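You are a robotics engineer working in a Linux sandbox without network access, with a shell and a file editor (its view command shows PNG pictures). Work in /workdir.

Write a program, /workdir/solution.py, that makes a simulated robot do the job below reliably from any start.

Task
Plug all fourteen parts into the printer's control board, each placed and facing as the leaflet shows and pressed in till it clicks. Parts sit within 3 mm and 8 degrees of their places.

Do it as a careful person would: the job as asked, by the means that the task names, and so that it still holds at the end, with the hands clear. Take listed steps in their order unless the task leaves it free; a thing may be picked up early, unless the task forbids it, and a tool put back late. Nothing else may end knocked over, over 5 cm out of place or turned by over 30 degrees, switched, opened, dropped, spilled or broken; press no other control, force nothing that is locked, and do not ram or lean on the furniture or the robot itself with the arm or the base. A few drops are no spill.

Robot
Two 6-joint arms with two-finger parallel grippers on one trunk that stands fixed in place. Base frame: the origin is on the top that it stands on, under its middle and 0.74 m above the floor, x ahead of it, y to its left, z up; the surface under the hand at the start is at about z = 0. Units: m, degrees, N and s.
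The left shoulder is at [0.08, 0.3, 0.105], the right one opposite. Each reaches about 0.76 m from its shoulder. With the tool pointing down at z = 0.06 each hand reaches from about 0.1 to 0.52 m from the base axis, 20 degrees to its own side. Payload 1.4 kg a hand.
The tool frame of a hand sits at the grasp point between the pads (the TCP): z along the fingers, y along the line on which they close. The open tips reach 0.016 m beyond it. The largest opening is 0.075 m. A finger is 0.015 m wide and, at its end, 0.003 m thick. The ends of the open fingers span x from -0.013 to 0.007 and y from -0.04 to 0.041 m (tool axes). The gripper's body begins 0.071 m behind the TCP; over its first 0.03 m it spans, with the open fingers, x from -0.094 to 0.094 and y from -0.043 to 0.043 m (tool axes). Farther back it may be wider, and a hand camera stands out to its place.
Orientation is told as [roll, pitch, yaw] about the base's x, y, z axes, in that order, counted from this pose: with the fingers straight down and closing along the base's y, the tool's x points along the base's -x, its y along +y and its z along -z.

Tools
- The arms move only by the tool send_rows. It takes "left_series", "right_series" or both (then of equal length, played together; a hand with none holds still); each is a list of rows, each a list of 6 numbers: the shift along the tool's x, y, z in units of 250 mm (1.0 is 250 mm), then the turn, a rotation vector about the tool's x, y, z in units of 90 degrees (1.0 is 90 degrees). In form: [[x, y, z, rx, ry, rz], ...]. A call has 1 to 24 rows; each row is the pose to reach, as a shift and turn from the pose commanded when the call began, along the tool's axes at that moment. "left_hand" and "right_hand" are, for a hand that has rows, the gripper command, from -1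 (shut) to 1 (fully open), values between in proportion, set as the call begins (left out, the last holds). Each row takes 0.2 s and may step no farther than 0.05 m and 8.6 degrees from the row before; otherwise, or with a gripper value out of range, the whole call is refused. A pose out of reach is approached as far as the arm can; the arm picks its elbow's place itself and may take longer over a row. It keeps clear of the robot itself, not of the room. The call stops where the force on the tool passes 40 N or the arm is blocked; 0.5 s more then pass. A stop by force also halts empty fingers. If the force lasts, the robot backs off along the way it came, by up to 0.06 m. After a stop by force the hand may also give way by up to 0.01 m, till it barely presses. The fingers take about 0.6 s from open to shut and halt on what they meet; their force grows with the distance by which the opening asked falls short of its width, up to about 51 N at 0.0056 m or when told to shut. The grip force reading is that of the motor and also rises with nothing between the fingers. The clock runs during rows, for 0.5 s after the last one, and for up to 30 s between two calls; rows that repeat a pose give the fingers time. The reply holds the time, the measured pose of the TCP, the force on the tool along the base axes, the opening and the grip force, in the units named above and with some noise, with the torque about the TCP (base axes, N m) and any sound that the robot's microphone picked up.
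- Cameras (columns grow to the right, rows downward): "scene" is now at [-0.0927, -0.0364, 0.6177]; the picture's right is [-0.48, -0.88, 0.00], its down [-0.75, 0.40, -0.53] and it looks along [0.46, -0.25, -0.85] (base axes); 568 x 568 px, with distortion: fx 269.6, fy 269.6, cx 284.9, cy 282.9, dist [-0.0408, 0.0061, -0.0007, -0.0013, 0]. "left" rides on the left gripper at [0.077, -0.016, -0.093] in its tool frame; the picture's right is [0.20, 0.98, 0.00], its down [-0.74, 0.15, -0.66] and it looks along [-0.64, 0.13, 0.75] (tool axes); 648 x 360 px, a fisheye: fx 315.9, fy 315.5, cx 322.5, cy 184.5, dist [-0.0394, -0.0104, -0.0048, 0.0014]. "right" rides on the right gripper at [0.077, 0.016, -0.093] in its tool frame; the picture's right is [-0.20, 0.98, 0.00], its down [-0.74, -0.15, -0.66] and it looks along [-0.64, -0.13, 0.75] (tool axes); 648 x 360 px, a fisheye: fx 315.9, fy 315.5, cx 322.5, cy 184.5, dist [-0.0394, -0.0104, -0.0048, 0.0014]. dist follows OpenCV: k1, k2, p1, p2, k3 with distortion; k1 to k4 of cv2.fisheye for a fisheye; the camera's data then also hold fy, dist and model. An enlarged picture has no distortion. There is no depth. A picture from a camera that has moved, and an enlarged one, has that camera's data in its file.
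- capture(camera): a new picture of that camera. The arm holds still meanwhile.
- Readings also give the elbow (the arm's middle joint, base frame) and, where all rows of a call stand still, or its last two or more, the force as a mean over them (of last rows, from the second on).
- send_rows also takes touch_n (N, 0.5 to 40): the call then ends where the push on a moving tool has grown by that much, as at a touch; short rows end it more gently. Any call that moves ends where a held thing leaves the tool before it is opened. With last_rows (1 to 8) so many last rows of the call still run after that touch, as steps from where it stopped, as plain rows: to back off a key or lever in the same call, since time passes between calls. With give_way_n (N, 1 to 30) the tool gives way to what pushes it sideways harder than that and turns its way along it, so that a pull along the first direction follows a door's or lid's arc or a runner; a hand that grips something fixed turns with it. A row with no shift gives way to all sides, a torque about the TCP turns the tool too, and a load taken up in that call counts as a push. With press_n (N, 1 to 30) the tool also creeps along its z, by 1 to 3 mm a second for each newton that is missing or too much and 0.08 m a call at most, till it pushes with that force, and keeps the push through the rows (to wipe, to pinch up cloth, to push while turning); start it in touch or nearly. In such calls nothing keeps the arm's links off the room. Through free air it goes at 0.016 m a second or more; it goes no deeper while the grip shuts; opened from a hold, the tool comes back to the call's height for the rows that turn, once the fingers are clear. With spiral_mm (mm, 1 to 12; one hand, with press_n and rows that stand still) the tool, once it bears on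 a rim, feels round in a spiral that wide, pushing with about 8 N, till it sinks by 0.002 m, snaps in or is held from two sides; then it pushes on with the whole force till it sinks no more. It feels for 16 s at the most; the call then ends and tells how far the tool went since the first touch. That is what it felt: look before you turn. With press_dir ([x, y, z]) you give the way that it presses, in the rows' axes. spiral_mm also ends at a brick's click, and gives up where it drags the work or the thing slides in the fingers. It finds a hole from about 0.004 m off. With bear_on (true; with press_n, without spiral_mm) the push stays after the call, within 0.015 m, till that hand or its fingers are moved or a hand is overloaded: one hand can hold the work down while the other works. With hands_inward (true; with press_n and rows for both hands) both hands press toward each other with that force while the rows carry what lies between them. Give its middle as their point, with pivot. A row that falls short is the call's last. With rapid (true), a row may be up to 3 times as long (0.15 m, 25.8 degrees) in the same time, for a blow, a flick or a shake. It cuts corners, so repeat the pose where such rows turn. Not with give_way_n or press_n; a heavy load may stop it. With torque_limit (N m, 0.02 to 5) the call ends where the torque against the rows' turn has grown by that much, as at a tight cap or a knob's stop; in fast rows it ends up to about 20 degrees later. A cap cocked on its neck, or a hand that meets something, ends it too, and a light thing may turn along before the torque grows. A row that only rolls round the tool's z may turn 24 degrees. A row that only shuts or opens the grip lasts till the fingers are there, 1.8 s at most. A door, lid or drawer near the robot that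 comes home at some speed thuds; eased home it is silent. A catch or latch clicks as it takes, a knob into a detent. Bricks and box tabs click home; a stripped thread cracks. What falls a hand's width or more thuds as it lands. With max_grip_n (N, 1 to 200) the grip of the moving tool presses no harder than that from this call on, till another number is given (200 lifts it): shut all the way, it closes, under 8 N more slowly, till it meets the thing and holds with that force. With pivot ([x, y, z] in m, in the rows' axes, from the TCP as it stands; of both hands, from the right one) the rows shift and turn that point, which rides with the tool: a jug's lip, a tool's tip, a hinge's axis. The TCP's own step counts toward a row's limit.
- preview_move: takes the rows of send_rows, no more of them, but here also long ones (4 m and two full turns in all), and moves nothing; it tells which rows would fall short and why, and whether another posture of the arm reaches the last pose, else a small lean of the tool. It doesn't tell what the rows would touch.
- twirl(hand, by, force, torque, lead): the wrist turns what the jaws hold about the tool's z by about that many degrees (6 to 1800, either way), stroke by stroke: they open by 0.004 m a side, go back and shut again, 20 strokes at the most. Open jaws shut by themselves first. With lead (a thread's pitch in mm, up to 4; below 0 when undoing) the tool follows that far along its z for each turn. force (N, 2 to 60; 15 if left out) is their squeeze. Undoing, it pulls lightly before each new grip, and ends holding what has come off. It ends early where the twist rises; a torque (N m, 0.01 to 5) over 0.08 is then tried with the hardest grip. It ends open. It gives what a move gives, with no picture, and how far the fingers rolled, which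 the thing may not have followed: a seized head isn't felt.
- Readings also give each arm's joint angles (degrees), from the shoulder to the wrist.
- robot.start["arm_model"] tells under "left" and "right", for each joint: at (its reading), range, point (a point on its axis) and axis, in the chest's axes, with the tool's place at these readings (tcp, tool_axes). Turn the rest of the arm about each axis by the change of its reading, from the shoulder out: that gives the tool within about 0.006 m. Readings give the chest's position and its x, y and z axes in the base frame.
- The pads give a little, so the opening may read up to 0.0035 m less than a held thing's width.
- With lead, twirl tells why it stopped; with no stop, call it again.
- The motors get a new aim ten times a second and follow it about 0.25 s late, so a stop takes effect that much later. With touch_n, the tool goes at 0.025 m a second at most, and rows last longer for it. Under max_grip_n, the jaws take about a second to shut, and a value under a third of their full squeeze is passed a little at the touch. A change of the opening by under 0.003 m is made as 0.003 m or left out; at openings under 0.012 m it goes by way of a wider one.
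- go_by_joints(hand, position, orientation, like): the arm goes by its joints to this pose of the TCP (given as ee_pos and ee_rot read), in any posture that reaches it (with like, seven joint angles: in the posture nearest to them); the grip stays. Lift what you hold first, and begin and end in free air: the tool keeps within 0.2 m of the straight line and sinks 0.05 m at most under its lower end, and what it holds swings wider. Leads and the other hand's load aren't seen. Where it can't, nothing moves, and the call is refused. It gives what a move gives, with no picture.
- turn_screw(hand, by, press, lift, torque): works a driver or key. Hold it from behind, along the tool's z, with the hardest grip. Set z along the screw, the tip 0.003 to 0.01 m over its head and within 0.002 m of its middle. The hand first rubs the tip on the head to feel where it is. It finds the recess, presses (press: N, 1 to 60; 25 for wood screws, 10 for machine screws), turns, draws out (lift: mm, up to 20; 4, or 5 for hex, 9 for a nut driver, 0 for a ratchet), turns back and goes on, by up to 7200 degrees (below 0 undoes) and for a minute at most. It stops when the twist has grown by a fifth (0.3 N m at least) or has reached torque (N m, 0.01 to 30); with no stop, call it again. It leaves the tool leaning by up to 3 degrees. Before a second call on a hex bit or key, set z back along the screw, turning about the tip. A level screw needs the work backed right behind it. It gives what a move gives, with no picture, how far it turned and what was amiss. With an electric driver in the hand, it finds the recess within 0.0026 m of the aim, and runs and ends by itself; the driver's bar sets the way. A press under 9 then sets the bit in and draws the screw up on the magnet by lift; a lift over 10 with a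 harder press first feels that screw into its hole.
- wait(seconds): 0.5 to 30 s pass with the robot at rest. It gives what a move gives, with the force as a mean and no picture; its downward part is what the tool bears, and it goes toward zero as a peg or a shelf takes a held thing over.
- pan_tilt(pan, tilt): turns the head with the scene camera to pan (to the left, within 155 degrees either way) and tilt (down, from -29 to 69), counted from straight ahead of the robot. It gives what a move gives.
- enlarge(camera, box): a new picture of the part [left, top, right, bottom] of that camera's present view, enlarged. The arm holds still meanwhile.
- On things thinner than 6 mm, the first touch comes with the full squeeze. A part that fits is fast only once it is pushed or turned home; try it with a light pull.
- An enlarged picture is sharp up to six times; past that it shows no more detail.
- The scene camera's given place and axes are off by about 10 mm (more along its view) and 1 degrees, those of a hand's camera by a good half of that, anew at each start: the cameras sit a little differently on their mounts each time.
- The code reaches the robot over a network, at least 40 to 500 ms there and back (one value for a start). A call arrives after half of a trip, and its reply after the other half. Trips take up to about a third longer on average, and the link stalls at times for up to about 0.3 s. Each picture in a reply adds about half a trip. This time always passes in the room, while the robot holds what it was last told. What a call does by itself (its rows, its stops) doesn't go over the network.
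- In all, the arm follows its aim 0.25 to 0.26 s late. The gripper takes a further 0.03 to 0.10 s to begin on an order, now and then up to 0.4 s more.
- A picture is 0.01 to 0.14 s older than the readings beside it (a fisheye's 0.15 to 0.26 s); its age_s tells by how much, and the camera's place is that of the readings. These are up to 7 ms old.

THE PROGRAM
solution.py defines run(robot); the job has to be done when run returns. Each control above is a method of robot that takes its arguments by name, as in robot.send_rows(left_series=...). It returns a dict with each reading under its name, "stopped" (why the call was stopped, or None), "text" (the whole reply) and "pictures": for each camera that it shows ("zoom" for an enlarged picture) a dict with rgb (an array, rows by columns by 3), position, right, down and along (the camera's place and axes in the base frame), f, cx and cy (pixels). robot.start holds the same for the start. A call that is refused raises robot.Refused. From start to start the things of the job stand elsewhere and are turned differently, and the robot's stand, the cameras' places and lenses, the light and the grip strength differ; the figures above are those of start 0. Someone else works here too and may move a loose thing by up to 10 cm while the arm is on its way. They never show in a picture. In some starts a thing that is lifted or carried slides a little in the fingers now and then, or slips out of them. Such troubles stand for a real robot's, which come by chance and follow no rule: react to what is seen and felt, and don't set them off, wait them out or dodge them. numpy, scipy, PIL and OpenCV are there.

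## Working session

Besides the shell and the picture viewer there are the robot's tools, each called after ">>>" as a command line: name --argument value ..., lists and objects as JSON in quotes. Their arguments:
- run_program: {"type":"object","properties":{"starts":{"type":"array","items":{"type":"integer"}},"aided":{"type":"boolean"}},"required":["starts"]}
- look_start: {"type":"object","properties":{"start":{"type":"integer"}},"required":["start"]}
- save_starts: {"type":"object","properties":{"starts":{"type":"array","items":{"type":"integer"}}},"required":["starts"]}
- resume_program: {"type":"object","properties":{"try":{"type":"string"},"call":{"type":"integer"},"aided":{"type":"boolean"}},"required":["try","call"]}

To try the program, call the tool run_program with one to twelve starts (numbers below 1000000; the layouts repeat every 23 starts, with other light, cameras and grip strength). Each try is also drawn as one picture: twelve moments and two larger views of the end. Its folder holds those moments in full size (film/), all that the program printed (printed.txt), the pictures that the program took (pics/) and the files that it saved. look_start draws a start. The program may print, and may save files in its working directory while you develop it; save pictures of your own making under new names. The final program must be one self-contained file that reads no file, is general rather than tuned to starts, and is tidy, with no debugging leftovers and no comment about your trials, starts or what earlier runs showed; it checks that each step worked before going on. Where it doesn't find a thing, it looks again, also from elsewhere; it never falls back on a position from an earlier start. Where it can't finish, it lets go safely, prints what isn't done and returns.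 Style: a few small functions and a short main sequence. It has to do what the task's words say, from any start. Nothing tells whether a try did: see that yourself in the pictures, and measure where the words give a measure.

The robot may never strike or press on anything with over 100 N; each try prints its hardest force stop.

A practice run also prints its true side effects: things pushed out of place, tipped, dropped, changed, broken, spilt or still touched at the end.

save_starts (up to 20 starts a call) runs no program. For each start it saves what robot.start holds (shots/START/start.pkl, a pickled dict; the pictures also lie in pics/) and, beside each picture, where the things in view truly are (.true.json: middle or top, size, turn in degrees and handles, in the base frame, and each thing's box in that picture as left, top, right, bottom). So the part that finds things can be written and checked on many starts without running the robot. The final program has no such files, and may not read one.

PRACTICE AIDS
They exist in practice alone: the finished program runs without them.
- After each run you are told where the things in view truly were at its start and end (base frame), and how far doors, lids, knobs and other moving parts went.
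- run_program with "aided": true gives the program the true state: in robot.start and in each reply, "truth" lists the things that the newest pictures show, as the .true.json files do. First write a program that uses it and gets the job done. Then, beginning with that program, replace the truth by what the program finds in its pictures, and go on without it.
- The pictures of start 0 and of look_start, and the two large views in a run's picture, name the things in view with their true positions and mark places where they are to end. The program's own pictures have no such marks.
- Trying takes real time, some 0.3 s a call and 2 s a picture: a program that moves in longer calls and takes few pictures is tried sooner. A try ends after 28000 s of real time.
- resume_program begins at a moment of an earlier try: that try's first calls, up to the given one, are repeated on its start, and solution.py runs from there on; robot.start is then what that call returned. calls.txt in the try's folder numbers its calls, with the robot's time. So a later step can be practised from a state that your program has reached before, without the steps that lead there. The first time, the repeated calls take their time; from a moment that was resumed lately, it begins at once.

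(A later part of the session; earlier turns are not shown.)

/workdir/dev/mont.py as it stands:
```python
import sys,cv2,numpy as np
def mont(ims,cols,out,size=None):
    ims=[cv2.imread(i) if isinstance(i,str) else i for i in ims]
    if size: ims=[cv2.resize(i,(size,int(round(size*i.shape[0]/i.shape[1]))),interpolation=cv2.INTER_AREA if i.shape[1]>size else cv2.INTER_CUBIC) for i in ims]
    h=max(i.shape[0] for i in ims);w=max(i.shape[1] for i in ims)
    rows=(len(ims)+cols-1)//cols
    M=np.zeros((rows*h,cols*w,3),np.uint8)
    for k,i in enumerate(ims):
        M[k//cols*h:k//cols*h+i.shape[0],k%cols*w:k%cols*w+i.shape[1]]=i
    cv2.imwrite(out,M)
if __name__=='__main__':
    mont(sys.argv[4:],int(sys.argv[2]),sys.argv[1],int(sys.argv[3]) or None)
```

```bash
cd /workdir; cat dev/base.py dev/geo.py
```

```text
import numpy as np, cv2, pickle, time
from scipy.spatial.transform import Rotation as Rot
DOWN=np.diag([-1.,1.,-1.])
def pose(R=np.eye(3),p=(0,0,0)):
    T=np.eye(4);T[:3,:3]=R;T[:3,3]=p;return T
def rotv(v): return cv2.Rodrigues(np.asarray(v,float))[0]
def vec(R): return Rot.from_matrix(R[:3,:3]).as_rotvec()
def inv(T): return pose(T[:3,:3].T,-T[:3,:3].T@T[:3,3])
def app(T,P): return P@T[:3,:3].T+T[:3,3]
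def rot_of(e): return Rot.from_euler('xyz',e,degrees=True).as_matrix()@DOWN
def eul_of(R): return Rot.from_matrix(R[:3,:3]@DOWN).as_euler('xyz',degrees=True)
IDX=[0,1,3,4,5,6]
class Chain:
    def __init__(s,start,side):
        m=start['arm_model'][side];ch=np.array(start['chest position'])*1000
        s.at=np.radians(m['at'])[IDX];s.lo,s.hi=np.radians(m['range'])[IDX].T
        s.pt=np.array(m['point'])[IDX]*1000+ch
        s.ax=np.array(m['axis'])[IDX];s.ax/=np.linalg.norm(s.ax,axis=1)[:,None]
        s.T0=pose(Rot.from_matrix(np.array(m['tool_axes']).T).as_matrix(),np.array(m['tcp'])*1000+ch)
    def fk(s,q,jac=False):
        R=np.eye(3);t=np.zeros(3);P=[];A=[]
        for p,a,d in zip(s.pt,s.ax,q-s.at):
            P.append(R@p+t);A.append(R@a)
            Ri=rotv(a*d);t=t+R@(p-Ri@p);R=R@Ri
        T=pose(R,t)@s.T0
        if not jac: return T
        P=np.array(P);A=np.array(A)
        return T,np.hstack([np.cross(A,T[:3,3]-P),A]).T,P
    def ik(s,T,q=None,margin=np.radians(2)):
        if q is None:
            q=s.at.copy();d=T[:2,3]-s.pt[0,:2];q[0]=np.arctan2(d[1],d[0])*s.ax[0,2]
        W=np.array([1,1,1,150,150,150.])
        for i in range(40):
            C,J,_=s.fk(q,True)
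            e=np.r_[T[:3,3]-C[:3,3],cv2.Rodrigues(T[:3,:3]@C[:3,:3].T)[0].ravel()]*W
            if np.linalg.norm(e)<0.05: return q
            J=J*W[:,None]
            dq=np.linalg.solve(J.T@J+20*np.eye(6),J.T@e)
            q=np.clip(q+dq*min(1,0.5/abs(dq).max()),s.lo+margin,s.hi-margin)
        return None
LOG=[]
class Arm:
    def __init__(s,robot,side):
        s.robot=robot;s.side=side;s.ch=Chain(robot.start,side);s.take(robot.start)
    def take(s,r):
        s.r=r;s.T=pose(rot_of(r[s.side+'_ee_rot']),np.array(r[s.side+'_ee_pos'])*1000)
        s.q=np.radians(r[s.side+'_joint angles'])[IDX];s.opening=r[s.side+'_opening']*1000
        s.F=np.array(r.get(s.side+'_mean force',r[s.side+'_ft_force']))
        return r
    def rows(s,poses,opening=None,**kw):
        I=inv(s.T);rows=[[float(v) for v in np.r_[(I@P)[:3,3]/250,vec(I@P)/(np.pi/2)]] for P in poses]
        kw[s.side+'_series']=rows
        if opening is not None: kw[s.side+'_hand']=float(np.clip(opening/37.5-1,-1,1))
        return s.take(s.robot.send_rows(**kw))
    def line(s,T,step=30,turn=6,hold=0,**kw):
        d=T[:3,3]-s.T[:3,3];w=vec(T@inv(s.T))
        n=int(max(1,np.ceil(np.linalg.norm(d)/step),np.ceil(np.degrees(np.linalg.norm(w))/turn)))
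        P=[pose(rotv(w*k/n)@s.T[:3,:3],s.T[:3,3]+d*k/n) for k in range(1,n+1)]+[T]*hold
        while P:
            r=s.rows(P[:24],**kw);P=P[24:]
            if r['stopped']: break
        return r
    def joints(s,q,**kw):
        q0=s.q.copy();n=1
        while True:
            P=[s.ch.fk(q0+(q-q0)*k/n) for k in range(n+1)]
            if all(np.linalg.norm(a[:3,3]-b[:3,3])<35 and np.linalg.norm(vec(a@inv(b)))<np.radians(7) for a,b in zip(P,P[1:])): break
            n+=1
        P=P[1:]
        while P:
            s.T=s.ch.fk(s.q) if False else s.T
            try: r=s.rows(P[:24],**kw)
            except s.robot.Refused: r=s.line(P[0]); P=P[1:]; continue
            P=P[24:]
            if r['stopped']: break
        return r
def cam_pose(p): return pose(Rot.from_matrix(np.array([p['right'],p['down'],p['along']]).T).as_matrix(),np.array(p['position'])*1000)
def project(p,X):
    if 'dist' not in p: return X[...,:2]/X[...,2:]*p['f']+[p['cx'],p['cy']]
    k=p['dist'];xy=X[...,:2]
    if p['model']=='fisheye':
        r=np.linalg.norm(xy,axis=-1,keepdims=True)+1e-9;t=np.arctan2(r,X[...,2:]);t2=t*t
        xy=xy/r*t*(1+t2*(k[0]+t2*(k[1]+t2*(k[2]+t2*k[3]))))
    else:
        xy=xy/X[...,2:];x,y=xy[...,:1],xy[...,1:];r2=x*x+y*y
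        xy=xy*(1+r2*(k[0]+r2*(k[1]+r2*k[4])))+np.concatenate([2*k[2]*x*y+k[3]*(r2+2*x*x),k[2]*(r2+2*y*y)+2*k[3]*x*y],-1)
    return xy*[p['f'],p['fy']]+[p['cx'],p['cy']]
def shot(robot,cam,box=None,arm=None,tag=None):
    if box is None: p=robot.capture(camera=cam)['pictures'][cam]
    else: p=robot.enlarge(camera=cam,box=[int(round(b)) for b in box])['pictures']['zoom']
    e=dict(p);e['cam']=cam;e['tag']=tag;e['box']=box
    if arm: e.update(T=arm.T.copy(),q=arm.q.copy(),opening=arm.opening,F=arm.F.copy())
    LOG.append(e);return e
def save(): pickle.dump(LOG,open('log.pkl','wb'))
def box_round(p,C,P,pad=0,W=648,H=360):
    uv=project(p,app(inv(C),P));lo=uv.min(0)-pad;hi=uv.max(0)+pad
    return [max(0,lo[0]),max(0,lo[1]),min(W,hi[0]),min(H,hi[1])]
from base import *
from scipy.spatial import ConvexHull
from itertools import product
def unit(v): return v/(np.linalg.norm(v,axis=-1,keepdims=True)+1e-12)
SIGNS=np.array(list(product((-1,1),repeat=3)))
def box(colour,centre,size,bevel=0):
    h=np.array(size)/2
    if not bevel: return colour,SIGNS*h+centre
    return colour,np.vstack([SIGNS*(h-bevel*(1-e)) for e in np.eye(3)])+centre
def slab(colour,x,y,z0,z1,sx,sy,bevel=0): return box(colour,(x,y,(z0+z1)/2),(sx,sy,z1-z0),bevel)
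def disc(colour,x,y,z0,z1,r,n=12):
    a=np.arange(n)*2*np.pi/n
    return colour,np.array([(x+r*np.cos(t),y+r*np.sin(t),z) for t in a for z in (z0,z1)])
class Model:
    def __init__(s,solids,step=1.5):
        s.solids=solids;planes=[];s.first=[];owner=[];E=[];nv=0
        s.V=np.vstack([v for c,v in solids])
        for k,(c,v) in enumerate(solids):
            h=ConvexHull(v);eq=h.equations[np.unique(h.equations.round(5)+0.0,axis=0,return_index=True)[1]]
            s.first.append(len(planes));planes+=list(eq);owner+=[k]*len(eq)
            on=abs(v@eq[:,:3].T+eq[:,3])<1e-4
            for i,j in zip(*np.nonzero(np.triu(on.astype(int)@on.T>=2,1))):
                L=np.linalg.norm(v[i]-v[j]);n=int(round(L/(step(c) if callable(step) else step)))
                E+=[(nv+i,nv+j,(t+.5)/n) for t in range(n)]
            nv+=len(v)
        s.planes=np.array(planes,np.float32);s.owner=np.array(owner);s.colour=np.array([c for c,v in solids]+['air'])
        E=np.array(E);s.i,s.j,s.t=E[:,0].astype(int),E[:,1].astype(int),E[:,2:]
        s.P=s.V[s.i]*(1-s.t)+s.V[s.j]*s.t;s.D=unit(s.V[s.j]-s.V[s.i])
    def cast(s,eye,dirs):
        N=s.planes[:,:3];den=dirs.astype(np.float32)@N.T;den[den==0]=1e-9
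        t=-(np.asarray(eye,np.float32)@N.T+s.planes[:,3])/den
        tin=np.where(den<0,t,np.float32(-np.inf));near=np.maximum.reduceat(tin,s.first,1)
        far=np.minimum.reduceat(np.where(den>0,t,np.float32(np.inf)),s.first,1)
        near[(near>far)|(near<0)]=np.inf
        k=near.argmin(1);d=near[np.arange(len(k)),k]
        face=np.where(s.owner==k[:,None],tin,-np.inf).argmax(1)
        return np.where(np.isfinite(d),k,-1),N[face],d
    def seen(s,eye,eps=0.15,idx=None):
        idx=np.arange(len(s.P)) if idx is None else idx
        P=s.P[idx];ray=P-eye;L=np.linalg.norm(ray,axis=1);side=unit(np.cross(s.D[idx],ray))
        ka,na,da=s.cast(eye,unit(ray+eps*side));kb,nb,db=s.cast(eye,unit(ray-eps*side))
        ca,cb=s.colour[ka],s.colour[kb]
        ok=(abs(np.minimum(da,db)-L)<6*eps)&((ca!=cb)|((na*nb).sum(1)<.8))
        return idx[ok],side[ok],ca[ok],cb[ok]
def profile(img,uv,n,reach,step=1.):
    k=np.arange(-reach,reach+1)*step;xy=(uv[:,None]+n[:,None]*k[:,None]).astype(np.float32)
    return cv2.remap(img,xy[...,0],xy[...,1],cv2.INTER_LINEAR,borderMode=cv2.BORDER_REPLICATE)
def find_edges(pic,T,m,reach,sub=None):
    """T model->camera"""
    if 'img' not in pic: pic['img']=cv2.GaussianBlur(pic['rgb'].astype(np.float32),(0,0),0.7)
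    X=app(T,m.P);uv=project(pic,X);H,W=pic['img'].shape[:2]
    idx=np.nonzero((X[:,2]>20)&(uv>4).all(1)&(uv<[W-5,H-5]).all(1))[0]
    if sub is not None: idx=np.intersect1d(idx,sub)
    idx,side,ca,cb=m.seen(inv(T)[:3,3],idx=idx)
    uv=uv[idx];t=unit(project(pic,app(T,m.P[idx]+.1*m.D[idx]))-uv);n=t[:,::-1]*[1,-1]
    n*=np.sign(((project(pic,app(T,m.P[idx]+.1*side))-uv)*n).sum(1))[:,None]
    pr=sum(profile(pic['img'],uv+t*d,n,reach+2) for d in(-1,0,1))/3
    g=np.linalg.norm(pr[:,2:]-pr[:,:-2],axis=2)
    peak=(g[:,1:-1]>=g[:,2:])&(g[:,1:-1]>g[:,:-2]);k=np.arange(-reach,reach+1)
    sc=np.sqrt(g[:,1:-1])*peak*np.exp(-.5*(k/(.6*reach))**2);b=sc.argmax(1);r=np.arange(len(b))
    g0,g1,g2=g[r,b],g[r,b+1],g[r,b+2];off=k[b]+.5*(g0-g2)/np.minimum(g0-2*g1+g2,-1e-6)
    ok=(sc[r,b]>0)&(g1>8)
    return idx[ok],(uv+n*off[:,None])[ok],n[ok],np.minimum(g1[ok]/40,1),ca[ok],cb[ok]
def nudge(T,x,c=np.zeros(3)):
    R=rotv(x[3:]);return T@pose(R,c-R@c+x[:3])
def bundle(make,par,free,pics,Ts,reaches,movecam=True,step=1.5,sig=0.5,prior=0.02,verbose=True,eps=None):
    """fit parameters of make(par) and the poses Ts (model->camera)"""
    par=dict(par);Ts=list(Ts);p0=dict(par)
    for reach in reaches:
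        m=Model(make(par),step);V0=m.V
        dV=[(np.vstack([v for c,v in make({**par,k:par[k]+1e-3})])-V0)/1e-3 for k in free]
        n=len(free);A=np.zeros((n+6*len(pics),)*2);b=np.zeros(len(A));rs=[]
        for v,(p,T) in enumerate(zip(pics,Ts)):
            idx,uv,nn,w,ca,cb=find_edges(p,T,m,reach);P=m.P[idx]
            if len(idx)<5: continue
            f=lambda T,P:(project(p,app(T,P))*nn).sum(1)
            f0=f(T,P);r=(uv*nn).sum(1)-f0
            G=np.stack([(f(T,P+e*1e-3)-f0)/1e-3 for e in np.eye(3)],1)
            J=np.zeros((len(r),len(A)))
            for k,d in enumerate(dV): J[:,k]=(G*(d[m.i[idx]]*(1-m.t[idx])+d[m.j[idx]]*m.t[idx])).sum(1)
            if movecam: J[:,n+6*v:n+6*v+6]=np.hstack([G,np.cross(P,G)])
            w=w/(1+(r/max(sig,reach/4))**2);A+=J.T@(J*w[:,None]);b+=J.T@(w*r);rs.append(r)
        A[np.arange(n),np.arange(n)]+=prior;b[:n]+=prior*np.array([p0[k]-par[k] for k in free])
        x=np.linalg.solve(A+1e-3*np.eye(len(A)),b)*1.3
        for k,d in zip(free,x): par[k]+=d
        Ts=[nudge(T,x[n+6*v:n+6*v+6]) for v,T in enumerate(Ts)]
    if verbose:
        sd=np.sqrt(np.diag(np.linalg.inv(A+1e-3*np.eye(len(A)))))
        print('median |r|',np.median(abs(np.concatenate(rs))).round(3),' '.join(f'{k}={par[k]:.2f}'+('?' if s>0.15 else '') for k,s in zip(free,sd)))
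    return par,Ts
def draw(pic,T,m,scale=1,col=(0,255,255),im=None):
    if im is None: im=cv2.resize(np.ascontiguousarray(pic['rgb'][...,::-1]),None,fx=scale,fy=scale,interpolation=cv2.INTER_CUBIC)
    idx=m.seen(inv(T)[:3,3])[0];X=app(T,m.P[idx]);uv=(project(pic,X[X[:,2]>5])+.5)*scale-.5
    for u,v in uv:
        if abs(u)<5000 and abs(v)<5000: cv2.circle(im,(int(u*16),int(v*16)),10,col,-1,cv2.LINE_AA,4)
    return im
def bundle2(views,par,free,reaches,step=1.,sig=0.5,prior=0.02,verbose=True,finder=None,hide=lambda k:False):
    """views: (pic, make(par)->solids, Tf(par)->model to camera)"""
    par=dict(par);p0=dict(par);finder=finder or find_edges
    for reach in reaches:
        n=len(free);A=np.zeros((n,n));b=np.zeros(n);rs=[];cache={}
        for p,make,Tf in views:
            if make not in cache:
                m=Model(make(par),step)
                cache[make]=m,[np.vstack([v for c,v in make({**par,k:par[k]+1e-3})]) for k in free]
            m,Vs=cache[make];T=Tf(par)
            idx,uv,nn,w,ca,cb=finder(p,T,m,reach)
            if len(idx)<5: continue
            X=app(T,m.P[idx]);f=lambda X:(project(p,X)*nn).sum(1)
            f0=f(X);r=(uv*nn).sum(1)-f0
            G=np.stack([(f(X+e*1e-3)-f0)/1e-3 for e in np.eye(3)],1);V0=app(T,m.V)
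            J=np.zeros((len(r),n))
            for c,k in enumerate(free):
                d=(app(Tf({**par,k:par[k]+1e-3}),Vs[c])-V0)/1e-3
                if d.any(): J[:,c]=(G*(d[m.i[idx]]*(1-m.t[idx])+d[m.j[idx]]*m.t[idx])).sum(1)
            w=w/(1+(r/max(sig,reach/4))**2)*p.get('w',1);A+=J.T@(J*w[:,None]);b+=J.T@(w*r);rs.append(r)
        pr=np.array([prior(k) if callable(prior) else prior for k in free])
        A+=np.diag(pr);b+=pr*np.array([p0[k]-par[k] for k in free])
        x=np.linalg.solve(A+np.eye(n)*reach*.1,b)*1.2
        for k,d in zip(free,x): par[k]+=d
    if verbose:
        sd=np.sqrt(np.diag(np.linalg.inv(A)))
        print('median |r|',np.median(abs(np.concatenate(rs))).round(3),' '.join(f'{k}={par[k]:.2f}'+('?' if s>0.3 else '') for k,s in zip(free,sd) if not hide(k)))
    return par
def six(par,name,c=np.zeros(3)):
    x=np.array([par[f'{name}{i}'] for i in range(6)]);return nudge(np.eye(4),np.r_[x[:3],np.radians(x[3:])],c)
def add6(par,name):
    for i in range(6): par[f'{name}{i}']=0.
    return [f'{name}{i}' for i in range(6)]
```

```bash
cd /workdir; cat dev/vis.py dev/parts0.py dev/t1.py
```

```text
from geo import *
from functools import cache
# ln(R/G), ln(B/G), spread
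HUES=dict(mat=(-.33,.22,.08),grey=(.04,-.07,.09),pcb=(-.42,-.32,.1),blue=(-.45,.6,.17),purple=(.45,.8,.25),yellow=(.35,-1.05,.3),orange=(.95,-.8,.22),red=(1.3,.05,.22),pink=(1.05,.33,.2),green=(-.7,-.62,.17),teal=(-1.,-.05,.25))
NAMES=list(HUES)+['black','white','air']
ALIAS=dict(steel='white',finger='black',floor='grey',chip='grey',cap='white',case='grey',gold='yellow',foam='grey')
def classes(rgb):
    """membership 0..1 of each colour in NAMES"""
    l=np.log(rgb+6);ab=np.stack([l[...,0]-l[...,1],l[...,2]-l[...,1]],-1)
    H=np.array(list(HUES.values()),np.float32);top=rgb.max(-1,keepdims=True)
    var=H[:,2]**2+(2.5/(top+6))**2
    p=(1+((ab[...,None,:]-H[:,:2])**2).sum(-1)/var/5)**-3.5/var
    p/=p.sum(-1,keepdims=True)
    dark=np.clip((45-top)/25,0,1);grey=p[...,1:2]
    air=p[...,:3].sum(-1,keepdims=True)
    return np.concatenate([p,np.maximum(dark,grey*np.clip((130-top)/60,0,1)),grey*np.clip((top-30)/50,0,1),np.maximum(air,dark)],-1)
def code(names): return np.array([NAMES.index(ALIAS.get(n,n)) for n in names])
def rays(p,uv):
    xy=(np.asarray(uv,float)-[p['cx'],p['cy']])/[p['f'],p.get('fy',p['f'])]
    d=np.concatenate([xy,np.ones_like(xy[...,:1])],-1)
    if 'dist' in p:
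        if p['model']=='fisheye':
            r=np.linalg.norm(xy,axis=-1,keepdims=True)+1e-9;t=r.copy();k=p['dist']
            for i in range(6): t=r/(1+t*t*(k[0]+t*t*(k[1]+t*t*(k[2]+t*t*k[3]))))
            return np.concatenate([xy/r*np.sin(t),np.cos(t)],-1)
        for i in range(6): d[...,:2]+=(uv-project(p,d))/p['f']
    return unit(d)
def frame(z):
    z=unit(np.asarray(z,float));x=unit(np.cross([0,1,0] if abs(z[1])<.95 else [1,0,0],z));return np.stack([x,np.cross(z,x),z],1)
def sample(img,uv):
    uv=uv.astype(np.float32);s=uv.shape[:-1];uv=uv.reshape(-1,s[-1],2)
    return cv2.remap(img,uv[...,0],uv[...,1],cv2.INTER_LINEAR,borderMode=cv2.BORDER_REPLICATE).reshape(s+img.shape[2:])
def image(p):
    if 'img' not in p: p['img']=cv2.GaussianBlur(p['rgb'].astype(np.float32),(0,0),0.7)*np.float32(p.get('gain',1))
    return p['img']
def evidence(rgb,own):
    c=classes(rgb);rest=np.clip(1-c[...,[k for k in own if k<len(HUES)]].sum(-1,keepdims=True),0,1)
    return np.log(c[...,own]+.05)-np.log(np.maximum(rest,c[...,-1:])+.05)
N=28
class Part(Model):
    def __init__(s,solids,step=1.):
        super().__init__(solids,step)
        s.lo,s.hi=s.V.min(0),s.V.max(0);s.centre=(s.lo+s.hi)/2;s.radius=np.linalg.norm(s.V-s.centre,axis=1).max()
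        s.code=code(s.colour);s.own=sorted(set(s.code[:-1]));s.cell=2*s.radius/N;s._t=None
    def templates(s):
        if s._t is None:
            k=np.arange(300)+.5;z=1-2*k/300;a=k*np.pi*(3-5**.5);r=np.sqrt(1-z*z)
            g=(np.arange(2*N)-N+.5)*s.cell/2;G=np.stack(np.meshgrid(g,g)+(np.full((2*N,2*N),200.),),-1).reshape(-1,3)
            F=[frame(d) for d in np.stack([r*np.cos(a),r*np.sin(a),z],1)];M=[]
            for f in F:
                c=s.code[s.cast(s.centre-200*f[:,2],unit(G@f.T))[0]]
                M.append((c[:,None]==s.own).reshape(N,2,N,2,-1).mean((1,3)).ravel())
            s._t=np.array(F),np.array(M,np.float32)
        return s._t
def patch(p,m,c,n,cell):
    """evidence on a grid facing the camera round the point c (camera frame)"""
    g=(np.arange(n*2)-n+.5)*cell/2;F=frame(c)
    X=c+np.stack(np.meshgrid(g,g),-1)@F[:,:2].T;uv=project(p,X)
    e=evidence(sample(image(p),uv),m.own)
    if 'mask' in p: e*=1-sample(p['mask'],uv)[...,None]
    H,W=p['rgb'].shape[:2];e*=((uv>0)&(uv<[W-1,H-1])).all(-1)[...,None]
    return F,X,e
def guesses(p,m,c,count=8,shift=3):
    Fs,M=m.templates();n=N+2*shift;big=int(n*1.42)//2*2+2
    F,X,e=patch(p,m,c,big,m.cell);e=e.reshape(big,2,big,2,-1).mean((1,3)).astype(np.float32)
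    g=np.arange(n)-n/2+.5;G=np.stack(np.meshgrid(g,g),-1);rolls=np.radians(np.arange(0,360,10));S=[]
    for a in rolls:
        uv=G@rotv([0,0,a])[:2,:2].T+big/2-.5
        r=np.stack([sample(np.ascontiguousarray(e[...,k]),uv) for k in range(e.shape[2])],-1)
        w=np.lib.stride_tricks.sliding_window_view(r,(N,N),(0,1)).transpose(0,1,3,4,2).reshape(-1,M.shape[1])
        S.append(w@M.T)
    S=np.array(S);best=S.argmax(1);S=S.max(1);out=[]
    for i in np.argsort(-S.ravel())[:3000]:
        r,v=np.unravel_index(i,S.shape);Fr=F@rotv([0,0,rolls[r]]);R=Fr@Fs[v].T
        if any(np.trace(R@(o[:3,:3]@y).T)>1+2*np.cos(.5) for o in out for y in m.turns): continue
        dy,dx=np.unravel_index(best[r,v],(2*shift+1,)*2)
        out.append(pose(R,c+Fr[:,:2]@[dx-shift,dy-shift]*m.cell-R@m.centre))
        if len(out)==count: break
    return out
def match_edges(p,T,m,reach):
    """reach in mm at the model"""
    img=image(p);X=app(T,m.P);uv=project(p,X);H,W=img.shape[:2]
    ok=(X[:,2]>20)&(uv>3).all(1)&(uv<[W-4,H-4]).all(1)
    idx,side,ca,cb=m.seen(inv(T)[:3,3],idx=np.nonzero(ok)[0])
    if reach>.7:
        k=(ca!=cb)&(ca!='gold')&(cb!='gold');idx,side,ca,cb=idx[k],side[k],ca[k],cb[k]
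    uv=uv[idx];t=unit(project(p,app(T,m.P[idx]+.1*m.D[idx]))-uv);n=t[:,::-1]*[1,-1]
    scale=((project(p,app(T,m.P[idx]+.1*side))-uv)*n).sum(1)*10;n*=np.sign(scale)[:,None]
    px=np.maximum(reach*abs(scale),2.);step=np.maximum(px/10,.7)[:,None];k=np.arange(-13,14)*step
    at=uv[:,None]+n[:,None]*k[...,None]
    pr=sum(sample(img,at+t[:,None]*d*step[...,None]) for d in(-1,0,1))/3
    g=np.linalg.norm((pr[:,2:]-pr[:,:-2])/(pr[:,2:]+pr[:,:-2]+40).mean(2,keepdims=True),axis=2)[:,1:-1]
    peak=(g[:,1:-1]>=g[:,2:])&(g[:,1:-1]>g[:,:-2]);c=classes(pr);r=np.arange(len(idx));k=k[:,3:-3]
    a,b=c[r,:,code(ca)],c[r,:,code(cb)]
    fit=(np.maximum(a[:,5:-1],a[:,6:])+.03)*(np.maximum(b[:,1:-5],b[:,:-6])+.03)
    sc=np.sqrt(g[:,1:-1])*peak*fit*np.exp(-.5*(k/(.6*px[:,None]))**2)*(abs(k)<=px[:,None]+.1);j=sc.argmax(1)
    g0,g1,g2=g[r,j],g[r,j+1],g[r,j+2];off=k[r,j]+step[:,0]*.5*(g0-g2)/np.minimum(g0-2*g1+g2,-1e-6)
    w=np.minimum(g1/.15,1)*np.minimum(fit[r,j]*2,1)*(sc[r,j]>0)
    if 'mask' in p: w*=sample(p['mask'],uv[None])[0]<.01
    return idx,uv+n*np.where(w>0,off,0)[:,None],n,w,ca,cb
def equations(p,T,m,reach,centre):
    idx,uv,n,w,ca,cb=match_edges(p,T,m,reach);P=m.P[idx]
    f=lambda P:(project(p,app(T,P))*n).sum(1)
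    f0=f(P);G=np.stack([(f(P+e*1e-3)-f0)/1e-3 for e in np.eye(3)],1);r=(uv*n).sum(1)-f0
    w=w/(1+(r/np.maximum(.5,reach*.3*np.linalg.norm(G,axis=1)))**2)
    J=np.hstack([G,np.cross(P-centre,G)])
    return J.T@(J*w[:,None]),J.T@(w*r),w
def refine(p,T,m,reaches=(2.5,2,2,1.5,1.5,1,1,.6,.6,.4,.3),depth=None):
    for reach in reaches:
        A,b,w=equations(p,T,m,reach,m.centre);c=app(T,m.centre);d=np.linalg.norm(c)
        k=(p['f']/d)**2;ray=np.r_[T[:3,:3].T@c/d,0,0,0]
        D=np.diag([1,1,1,100,100,100])*k*.3*reach
        if depth is not None:
            A=A+np.outer(ray,ray)*k*.03*reach;b=b+ray*(depth-d)*k*.03*reach
        T=nudge(T,np.linalg.solve(A+D*.1+D*np.diag([0,0,0,1,1,1]),b)*1.2,m.centre)
    return T,w.mean() if len(w) else 0
def rate(p,T,m):
    c=app(T,m.centre);F,X,e=patch(p,m,c,44,m.radius/21);I=inv(T)
    k=m.code[m.cast(I[:3,3],unit(X.reshape(-1,3)@I[:3,:3].T))[0]]
    hit=k[:,None]==m.own
    return (e.reshape(len(k),-1)*hit).sum()*(m.radius/42*200/np.linalg.norm(c))**2
def locate(p,m,c,count=8):
    out=[]
    for T in guesses(p,m,c,count):
        T,q=refine(p,T,m,depth=np.linalg.norm(c));out.append((rate(p,T,m),q,T))
    return sorted(out,key=lambda o:-o[0])
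from vis import *
def driver(p):
    S=[slab('purple',0,p['py'],p['z2'],p['z3'],p['w'],p['pl']),slab('yellow',0,p['yy'],p['y0'],p['y1'],p['yw'],p['yl'],p['yb']),slab('blue',0,p['hy'],p['z3'],p['z4'],p['hw'],p['hl'],.2)]
    S+=[slab('blue',k*p['fp'],p['hy'],p['z4']-.3,p['z5'],p['ft'],p['hl']) for k in range(-2,3)]
    for s in(-1,1):
        S.append(slab('black',s*p['kx'],0,p['z1'],p['z2'],p['kw'],p['kl']))
        S+=[slab('gold',s*p['kx'],(k-3.5)*p['pp'],0,p['z1'],.7,.7) for k in range(8)]
    return S
def relay(p):
    return [slab('orange',0,0,p['z2']-p['ov'],p['z3'],p['w'],p['l'],p['b']),slab('black',0,0,p['z1'],p['z2'],p['kw'],p['kl'],.3)]+[slab('yellow',a*p['px'],b*p['py'],0,p['z1'],p['pt'],p['pw']) for a in(-1,1) for b in(-1,1)]
def fuse(p,c='red'):
    return [slab(c,0,0,p['z1'],p['z2']+.6,p['w'],p['t'],p['b']),slab(c,0,0,p['z2'],p['z3'],p['rw'],p['rt'],p['rb'])]+[slab('steel',a*p['px'],0,0,p['z1'],p['pw'],p['pt']) for a in(-1,1)]
def term(p):
    S=[slab('green',0,0,0,p['z1'],p['w'],p['l'],p['b'])]
    for k in range(4):
        x=(k-1.5)*p['sp'];S+=[disc('steel',x,p['sy'],p['z1']-1,p['z2'],p['sr'],6),box('black',(x,-p['l']/2,p['hz']),(p['hw'],.3,p['hh']))]
    return S
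def card(p):
    return [slab('black',0,0,0,p['z1'],p['w'],p['t'],.4),slab('teal',0,p['py'],p['z1'],34,p['pw'],p['pt'],.2),slab('steel',0,p['sy'],p['s0'],p['s1'],p['sw'],p['st'],.5)]
def stick(p):
    r,w,t=p['r'],p['w']/2,p['t']/2
    ring=lambda z,i:[(a*(w-r+(r-i)*np.cos(k)),b*(t-r+(r-i)*np.sin(k)),z) for a in(-1,1) for b in(-1,1) for k in np.radians([0,30,60,90])]
    return [('pink',np.array(ring(p['z1'],p['b'])+ring(p['z1']+p['b'],0)+ring(42-p['b'],0)+ring(42,p['b']))),slab('steel',0,0,0,p['z1'],p['pw'],p['pt'])]
def fan(p):
    r,w=p['r'],p['w']/2
    return [('black',np.array([(a*(w-r+r*np.cos(k)),b*(w-r+r*np.sin(k)),z) for a in(-1,1) for b in(-1,1) for k in np.radians([0,30,60,90]) for z in(0,p['h'])])),disc('white',0,0,5,p['hz'],p['hr'],16)]
PAR=dict(driver=dict(py=0,z1=6,z2=8.5,z3=10.1,z4=12.8,z5=24,w=15.2,pl=20.3,yy=-8.9,y0=8.5,y1=12,yw=15.2,yl=3,yb=.4,hy=.8,hw=13,hl=14,fp=3,ft=1,kx=6.35,kw=2.5,kl=20.3,pp=2.54),
 relay=dict(z1=5,z2=7,z3=30,w=15.5,l=22.5,b=1,ov=.5,kw=16,kl=23,px=4.5,py=7,pt=.8,pw=4.8),
 fuse=dict(z1=6.5,z2=16.5,z3=19,w=18.5,t=4.6,b=.5,rw=19.1,rt=5.1,rb=.6,px=4.7,pw=5.2,pt=.7),
 term=dict(z1=18,z2=19,w=22,l=14,b=1,sp=5,sy=1.5,sr=1.9,hz=9,hw=3.2,hh=4),
 card=dict(z1=8,w=24,t=6,py=1,pw=22,pt=1.6,sy=-.6,s0=10,s1=24,sw=16,st=2.4),
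 stick=dict(r=3,w=18,t=9,z1=12,b=1,pw=12,pt=4.5),fan=dict(r=3,w=40,h=10,hz=10.2,hr=6.5))
MAKE=dict(driver=driver,relay=relay,fuse=fuse,term=term,card=card,stick=stick,fan=fan)
def part(n,par=None):
    m=Part(MAKE[n](par or PAR[n]));k=dict(relay=2,fuse=2,stick=2,fan=4).get(n,1);m.turns=[rotv([0,0,2*np.pi*i/k]) for i in range(k)];return m
from parts0 import *
from mont import mont
np.set_printoptions(precision=1,suppress=True,linewidth=170)
L=pickle.load(open('../runs/008_start0/log.pkl','rb'));C=pickle.load(open('c008.pkl','rb'))
tg=dict(driver=(234,-209,16),driver2=(426,-382,16),relay=(376,-247,16),fuse=(376,-205,11),term=(137,-86,7),card=(268,-520,27),stick=(213,-520,31),fan=(268,-605,20))
ims=[];res={}
for n,c in tg.items():
    m=part(n.rstrip('2'));t=time.time();m.templates();t1=time.time()
    for i,(e,k) in enumerate(zip(L,C)):
        if e['tag']!=n or e['box'] is None: continue
        o=locate(e,m,app(inv(k),np.array(c,float)));T=o[0][2];W=k@T;res[i]=T
        print(n,[round(a[0]) for a in o[:3]],round(o[0][1],2),app(W,m.centre)-c,W[:3,2].round(2),W[:3,1].round(2))
        ims.append(draw(e,T,m,1,(0,255,255)))
    print('time',t1-t,(time.time()-t1)/7)
pickle.dump(res,open('t1.pkl','wb'))
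mont(ims,10,'/tmp/a.png',160)
```

View /tmp/a.png

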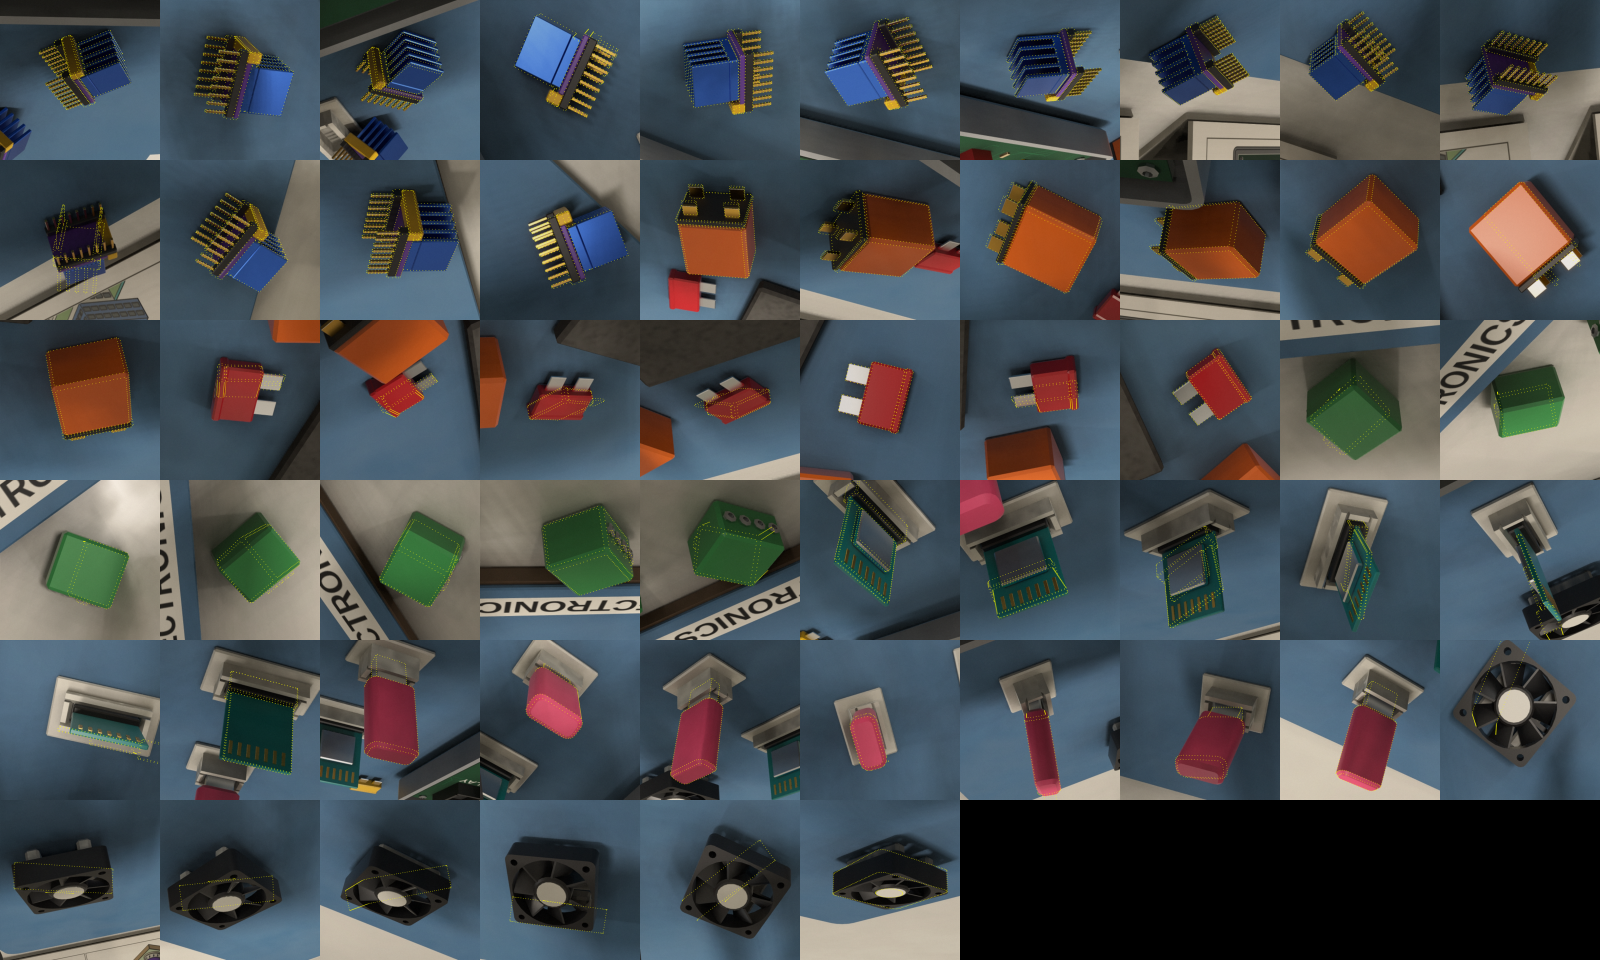

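View /workdir/start0/pics/000_scene.png

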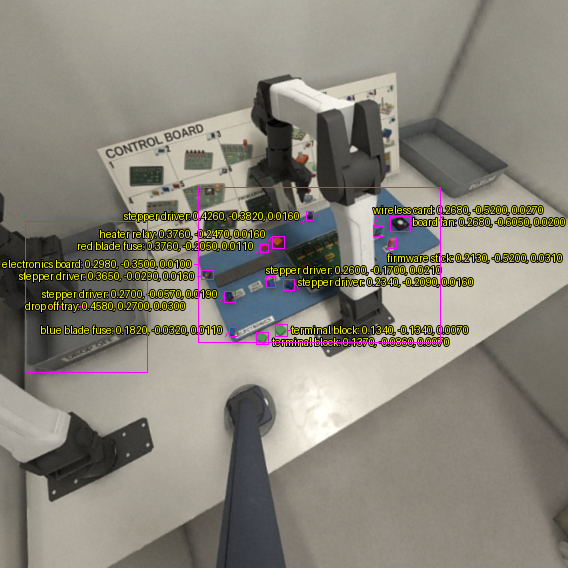

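```bash
cd /workdir; cat dev/e2.py dev/kmodel.py dev/fitboard.py dev/fing1.py dev/mont.py; python -c "
import json;d=json.load(open('shots/0/pics/000_scene.true.json'));print(json.dumps(d)[:3500])"
```

```text
HAND=np.array([[x,y,z] for y in(-45,45) for x,z in((0,16),(-45,-75),(45,-75))]+[[100,16,-85],[100,16,-110],[77,16,-80]],float)
def free(T):
    P=app(T,HAND);return P[:,2].min()>50 and P[:,0].max()<480 and np.linalg.norm(P[:,:2]-[60,-300],axis=1).min()>105
def run(robot):
    a=Arm(robot,'right');rng=np.random.default_rng(1)
    wide=robot.start['pictures']['right'];X=inv(a.T)@cam_pose(wide)
    home=a.ch.ik(pose(DOWN,[330,-300,120]))
    def goto(q):
        if not all(free(a.ch.fk(a.q+(q-a.q)*k/10)) for k in range(2,11)): a.joints(home)
        a.joints(q);a.rows([a.T]*2)
    goto(a.ch.ik(pose(rot_of([0,0,70]),[140,-20,75])))
    for o in (75,60,45,30,15,0):
        a.rows([a.T]*5,opening=o);print(o,a.opening)
        p=shot(robot,'right',None,a,('finger',o))
        shot(robot,'right',[200,110,460,360],a,('finger',o))
        for s in ((-1,1) if o>20 else (0,)):
            shot(robot,'right',box_round(p,X,np.array([[-3,s*o/2,z] for z in(-10,22)]),15),a,('tip',o,s))
    a.rows([a.T]*4,opening=75)
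    tg=dict(driver=(234,-209,16,20),driver2=(426,-382,16,20),relay=(376,-247,16,23),fuse=(376,-205,11,17),term=(137,-86,7,20),card=(268,-520,27,24),stick=(213,-520,31,27),fan=(268,-605,20,33),
        holder=(276,-115,11,24),sdriver=(300,-334,22,20),srelay=(300,-431,22,24),sfuse=(255,-344,22,18),sterm=(211,-324,22,20),scard=(211,-372,22,21),susb=(211,-424,22,17),sfan=(255,-406,28,36))
    for name,(x,y,z,rad) in tg.items():
        c=np.array([x,y,z],float);cand=[]
        for i in range(500):
            R=rot_of([0,0,rng.uniform(-180,180)])@rotv([0,np.radians(rng.uniform(-40,30)),0])@rotv([np.radians(rng.uniform(-20,20)),0,0])
            ray=(R@X[:3,:3])@np.array([0,rng.uniform(-.3,-.1),1]);ray/=np.linalg.norm(ray)
            for d in (140,160,180,200):
                T=pose(R,c-ray*d-R@X[:3,3])
                if free(T): break
            else: continue
            q=a.ch.ik(T)
            if q is not None: cand.append((ray,q))
            if len(cand)>50: break
        ch=[min(cand,key=lambda k:k[0][2])]
        for i in range(4 if name[0]=='s' and name!='stick' or name=='holder' else 6): ch.append(max(cand,key=lambda k:min(np.linalg.norm(k[0]-o[0]) for o in ch)))
        ch.sort(key=lambda k:k[1][5])
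        for ray,q in ch:
            goto(q);p=shot(robot,'right',None,a,name)
            C=cam_pose(p)@pose(p=[0,0,0]);Tt=a.T@pose(rotv(np.radians([-.4,.2,-2.3])),[2,1,5.5]);C=Tt@X
            pts=c+rad*np.array([C[:3,0],-C[:3,0],C[:3,1],-C[:3,1]])
            shot(robot,'right',box_round(p,C,pts,3),a,name)
        print(name,len(cand))
    save()
from geo import *
from scipy.optimize import least_squares
S=pickle.load(open('../shots/0/start.pkl','rb'));ch=Chain(S,'right')
def grav(q):
    T,J,P=ch.fk(q,True);A=J[3:].T
    cs=[(P[1]+P[2])/2,(P[2]+P[3])/2,(P[3]+P[4])/2,P[5],app(T,np.array([-40,0,-100.]))];ms=[1.47,.98,.47,.4,.7]
    return np.array([sum(m*np.cross(c-P[j],[0,0,-9.81e-3])@A[j] for k,(c,m) in enumerate(zip(cs,ms)) if k+1>=j) for j in range(6)])
def cam(e,x,X0):
    if 'g' not in e: e['g']=grav(e['q']);e['fk']=inv(ch.fk(e['q']))@e['T']
    return nudge(np.eye(4),np.r_[x[18:21],np.radians(x[21:24])],np.array([60,-300,0.]))@ch.fk(e['q']+np.radians(x[6:12]+x[12:18]*e['g']))@e['fk']@nudge(np.eye(4),np.r_[x[:3],np.radians(x[3:6])])@X0
SIG=np.array([4,4,4,.6,.6,.6]+[2]*6+[.01,.2,.2,1,1,1]+[2,2,2,.3,.3,.3])
def fitk(L,C,X0):
    def res(x):
        D=[X0@inv(cam(e,x,X0))@c@inv(X0) for e,c in zip(L,C)]
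        return np.r_[np.concatenate([np.r_[d[:3,3]/.3,np.degrees(vec(d))/.1] for d in D]),x/SIG]
    s=least_squares(res,np.zeros(24),loss='soft_l1');r=s.fun[:-24].reshape(-1,6)
    return s.x,r*[.3,.3,.3,.1,.1,.1]
if __name__=='__main__':
    np.set_printoptions(precision=2,suppress=True,linewidth=170)
    L=[e for e in pickle.load(open('../runs/007_start0/log.pkl','rb')) if e['box'] is not None and e['cam']=='right']
    par,Ts=pickle.load(open('board.pkl','rb'));C=[]
    for T in Ts:
        k=inv(T);k[:3,3]*=1.003;C.append(pose(p=[258,-350,19.6])@k)
    X0=inv(L[0]['T'])@cam_pose(L[0]);x,r=fitk(L,C,X0);print(x.reshape(4,6),r.std(0))
    L=pickle.load(open('../runs/008_start0/log.pkl','rb'))
    pickle.dump([cam(e,x,X0) for e in L],open('c008.pkl','wb'))
from geo import *
from mont import mont
L=[e for e in pickle.load(open('../runs/007_start0/log.pkl','rb')) if e['box'] is not None and e['cam']=='right']
C=pickle.load(open('sfm2.pkl','rb'))
for k in C: k[:3,3]*=190/186.85
def socket(c,x,y,sx,sy,h,w,front=None):
    out=[]
    for s in(-1,1):
        out.append(slab(front if front and s<0 else c,x+s*(sx-w)/2,y,0,h,w,sy))
        out.append(slab(c,x,y+s*(sy-w)/2,0,h,sx-2*w,w))
    return out+[slab('floor',x,y,0,.1,sx-2*w,sy-2*w)]
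def make(p):
    S=[slab('pcb',0,0,-1.6,0,136,200)]
    for i in range(5): S+=socket('black',p['dx'],p['dy']-p['dp']*i,p['dsx'],p['dsy'],p['dh'],p['dw'],'yellow')+[disc('cap',p['cx'],p['cy']-30*i,0,p['ch'],p['cr'])]
    S+=socket('black',p['rx'],p['ry'],p['rsx'],p['rsy'],p['rh'],p['rw'])
    for i,c in enumerate(['red','blue','yellow']): S+=socket(c,p['fx'],p['fy']-p['fp']*i,p['fsx'],p['fsy'],p['fh'],p['fw'])
    for i in range(2): S+=socket('green',p['tx'],p['ty']-p['tp']*i,p['tsx'],p['tsy'],p['th'],p['tw'])
    S+=socket('black',p['wx'],p['wy'],p['wsx'],p['wsy'],p['wh'],p['ww'])
    S+=socket('steel',p['ux'],p['uy'],p['usx'],p['usy'],p['uh'],p['uw'])
    S.append(slab('chip',p['nx'],p['ny'],0,p['chh'],p['chs'],p['chs']))
    for a,b in product((-1,1),repeat=2):
        S.append(slab('white',p['nx']+a*p['px'],p['ny']+b*p['px'],0,p['ph'],p['ps'],p['ps']))
    for s in(-1,1):
        S.append(slab('case',s*(p['kx']-p['kw']/2),0,p['k0'],p['k1'],p['kw'],2*p['ky']-16))
        S.append(slab('case',0,s*(p['ky']-p['kw']/2),p['k0'],p['k1'],2*p['kx']-16,p['kw']))
    return S
par=dict(dx=41.8,dy=76,dp=30,dsx=26,dsy=21.3,dh=5,dw=2,cx=63,cy=61,ch=5,cr=3.2,rx=42,ry=-80,rsx=29,rsy=22,rh=9,rw=2,fx=-3,fy=78,fp=36,fsx=11.5,fsy=25.4,fh=6,fw=2,
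 tx=-47,ty=72,tp=46,tsx=20,tsy=28,th=5,tw=2,wx=-47,wy=-22,wsx=11.5,wsy=30,wh=7,ww=2,ux=-47,uy=-74,usx=10,usy=18,uh=9,uw=2,nx=-3,ny=-56,chh=1.5,chs=20,px=17.5,ph=12,ps=8,kx=75.5,ky=107.5,kw=3,k0=-10,k1=8)
Ts=[inv(k) for k in C]
par,_=bundle(make,par,list(par),L,Ts,[8,8,6,6,4,4,3,3,2,2,2,2],movecam=False,step=3)
pickle.dump((par,Ts),open('board.pkl','wb'))
m=Model(make(par),1)
mont([draw(L[i],Ts[i],m) for i in (0,5)],2,'/tmp/a.png')
from geo import *
from mont import mont
import json,functools
np.set_printoptions(precision=2,suppress=True,linewidth=170)
L=[e for e in pickle.load(open('../runs/008_start0/log.pkl','rb')) if isinstance(e['tag'],tuple) and e['box'] is not None]
X0=inv(L[0]['T'])@cam_pose(L[0])
def finger(p,s,o):
    lv=[(p['z0'],p['a0'],p['b0'],0,0,p['t0'],p['t0']),(p['z1'],p['a1'],p['b1'],p['ia1'],p['ib1'],p['t1'],p['u1']),(p['z2'],p['a2'],p['b2'],p['ia2'],p['ib2'],p['t2'],p['u2']),(p['z3'],p['a3'],p['b3'],p['ia3'],p['ib3'],p['t3'],p['u3']),(p['z4'],p['a4'],p['b4'],p['ia4'],p['ib4'],p['t4'],p['u4'])]
    R=[np.array([(a,s*(o/2+ia),z),(a,s*(o/2+t),z),(b,s*(o/2+u),z),(b,s*(o/2+ib),z)]) for z,a,b,ia,ib,t,u in lv]
    return [('finger',np.vstack(R[k:k+2])) for k in range(4)]
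@functools.cache
def mk(o): return lambda p:finger(p,1,o)+finger(p,-1,o)
par=dict(z0=11,a0=6,b0=-2,t0=2,z1=-3,a1=7,b1=-12,ia1=0,ib1=0,t1=4.5,u1=4.5,z2=-16,a2=8,b2=-24,ia2=.3,ib2=.3,t2=6.5,u2=6.5,z3=-40,a3=9,b3=-50,ia3=1.5,ib3=1.5,t3=16,u3=16,z4=-55,a4=10,b4=-80,ia4=2.5,ib4=2.5,t4=22,u4=22)
fr=[k for k in par if k not in('z0','a0','z3','a4')]+add6(par,'m')
def sil(p,T,m,reach):
    r=find_edges(p,T,m,reach);ok=(r[4]=='air')|(r[5]=='air');ok&=r[3]>.6
    return [a[ok] for a in r]
V=[(e,mk(e['opening']),lambda p:inv(six(p,'m')@X0)) for e in L]
for e in L: e['w']=1
par=bundle2([v for v in V if v[0]['tag'][0]=='finger'],par,fr,[30,30,20,20,12,12,8,8,5,5,3,3],finder=sil,prior=.3)
par=bundle2(V,par,fr,[12,12,8,8,5,5,3,3,3,3],finder=sil,prior=.3)
pickle.dump((par,X0),open('finger.pkl','wb'))
mont([draw(V[i][0],V[i][2](par),Model(V[i][1](par),1),1,(0,0,255)) for i in (0,6,12,7,8,13)],3,'/tmp/a.png',480)
import sys,cv2,numpy as np
def mont(ims,cols,out,size=None):
    ims=[cv2.imread(i) if isinstance(i,str) else i for i in ims]
    if size: ims=[cv2.resize(i,(size,int(round(size*i.shape[0]/i.shape[1]))),interpolation=cv2.INTER_AREA if i.shape[1]>size else cv2.INTER_CUBIC) for i in ims]
    h=max(i.shape[0] for i in ims);w=max(i.shape[1] for i in ims)
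    rows=(len(ims)+cols-1)//cols
    M=np.zeros((rows*h,cols*w,3),np.uint8)
    for k,i in enumerate(ims):
        M[k//cols*h:k//cols*h+i.shape[0],k%cols*w:k%cols*w+i.shape[1]]=i
    cv2.imwrite(out,M)
if __name__=='__main__':
    mont(sys.argv[4:],int(sys.argv[2]),sys.argv[1],int(sys.argv[3]) or None)
{"time_s": 0.0, "things": [{"name": "stepper driver", "centre": [0.365, -0.029, 0.016], "size": [0.015, 0.02, 0.024], "yaw": 32.0, "tilt": 90, "foot_top_z": [0.008, 0.023], "box": [201, 270, 213, 279]}, {"name": "stepper driver", "centre": [0.27, -0.057, 0.019], "size": [0.015, 0.02, 0.024], "yaw": 84.0, "tilt": 90, "foot_top_z": [0.008, 0.03], "box": [224, 291, 235, 302]}, {"name": "stepper driver", "centre": [0.26, -0.17, 0.021], "size": [0.015, 0.02, 0.024], "yaw": 180.0, "tilt": 127, "foot_top_z": [0.007, 0.034], "box": [266, 276, 275, 287]}, {"name": "stepper driver", "centre": [0.234, -0.209, 0.016], "size": [0.015, 0.02, 0.024], "yaw": -167.0, "tilt": 90, "foot_top_z": [0.008, 0.023], "box": [283, 279, 294, 290]}, {"name": "stepper driver", "centre": [0.426, -0.382, 0.016], "size": [0.015, 0.02, 0.024], "yaw": -50.0, "tilt": 90, "foot_top_z": [0.008, 0.023], "box": [306, 211, 313, 220]}, {"name": "red blade fuse", "centre": [0.376, -0.205, 0.011], "size": [0.019, 0.005, 0.019], "yaw": 104.0, "tilt": 90, "foot_top_z": [0.008, 0.013], "box": [260, 244, 268, 252]}, {"name": "blue blade fuse", "centre": [0.182, -0.032, 0.011], "size": [0.019, 0.005, 0.019], "yaw": 150.0, "tilt": 90, "foot_top_z": [0.008, 0.013], "box": [229, 327, 237, 336]}, {"name": "yellow blade fuse", "centre": [0.355, -0.469, 0.011], "size": [0.019, 0.005, 0.019], "yaw": 95.0, "tilt": 90, "foot_top_z": [0.008, 0.013]}, {"name": "terminal block", "centre": [0.134, -0.134, 0.007], "size": [0.022, 0.014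, 0.019], "yaw": 107.0, "tilt": 90, "foot_top_z": [0.0, 0.014], "box": [275, 324, 287, 336]}, {"name": "terminal block", "centre": [0.137, -0.086, 0.007], "size": [0.022, 0.014, 0.019], "yaw": -145.0, "tilt": 90, "foot_top_z": [0.0, 0.014], "box": [256, 332, 268, 344]}, {"name": "heater relay", "centre": [0.376, -0.247, 0.016], "size": [0.016, 0.023, 0.03], "yaw": -113.0, "tilt": 90, "foot_top_z": [0.008, 0.024], "box": [272, 236, 284, 248]}, {"name": "wireless card", "centre": [0.268, -0.52, 0.027], "size": [0.024, 0.006, 0.034], "yaw": -90.0, "tilt": 0, "foot_top_z": [0.01, 0.044], "box": [373, 226, 383, 236]}, {"name": "firmware stick", "centre": [0.213, -0.52, 0.031], "size": [0.018, 0.009, 0.042], "yaw": -90.0, "tilt": 0, "foot_top_z": [0.01, 0.052], "box": [387, 237, 396, 248]}, {"name": "board fan", "centre": [0.268, -0.605, 0.02], "size": [0.04, 0.04, 0.01], "yaw": -90.0, "tilt": 0, "foot_top_z": [0.015, 0.025], "box": [390, 216, 410, 231]}, {"name": "drop off tray", "centre": [0.458, 0.27, 0.03], "size": [0.24, 0.36, 0.06], "yaw": -90.0, "tilt": 0, "foot_top_z": [0.0, 0.06], "box": [25, 221, 147, 372]}, {"name": "electronics board", "centre": [0.298, -0.35, 0.01], "size": [0.66, 0.28, 0.019], "yaw": -90.0, "tilt": 0, "foot_top_z": [0.0, 0.019], "box": [198, 187, 440, 342]}]}
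```

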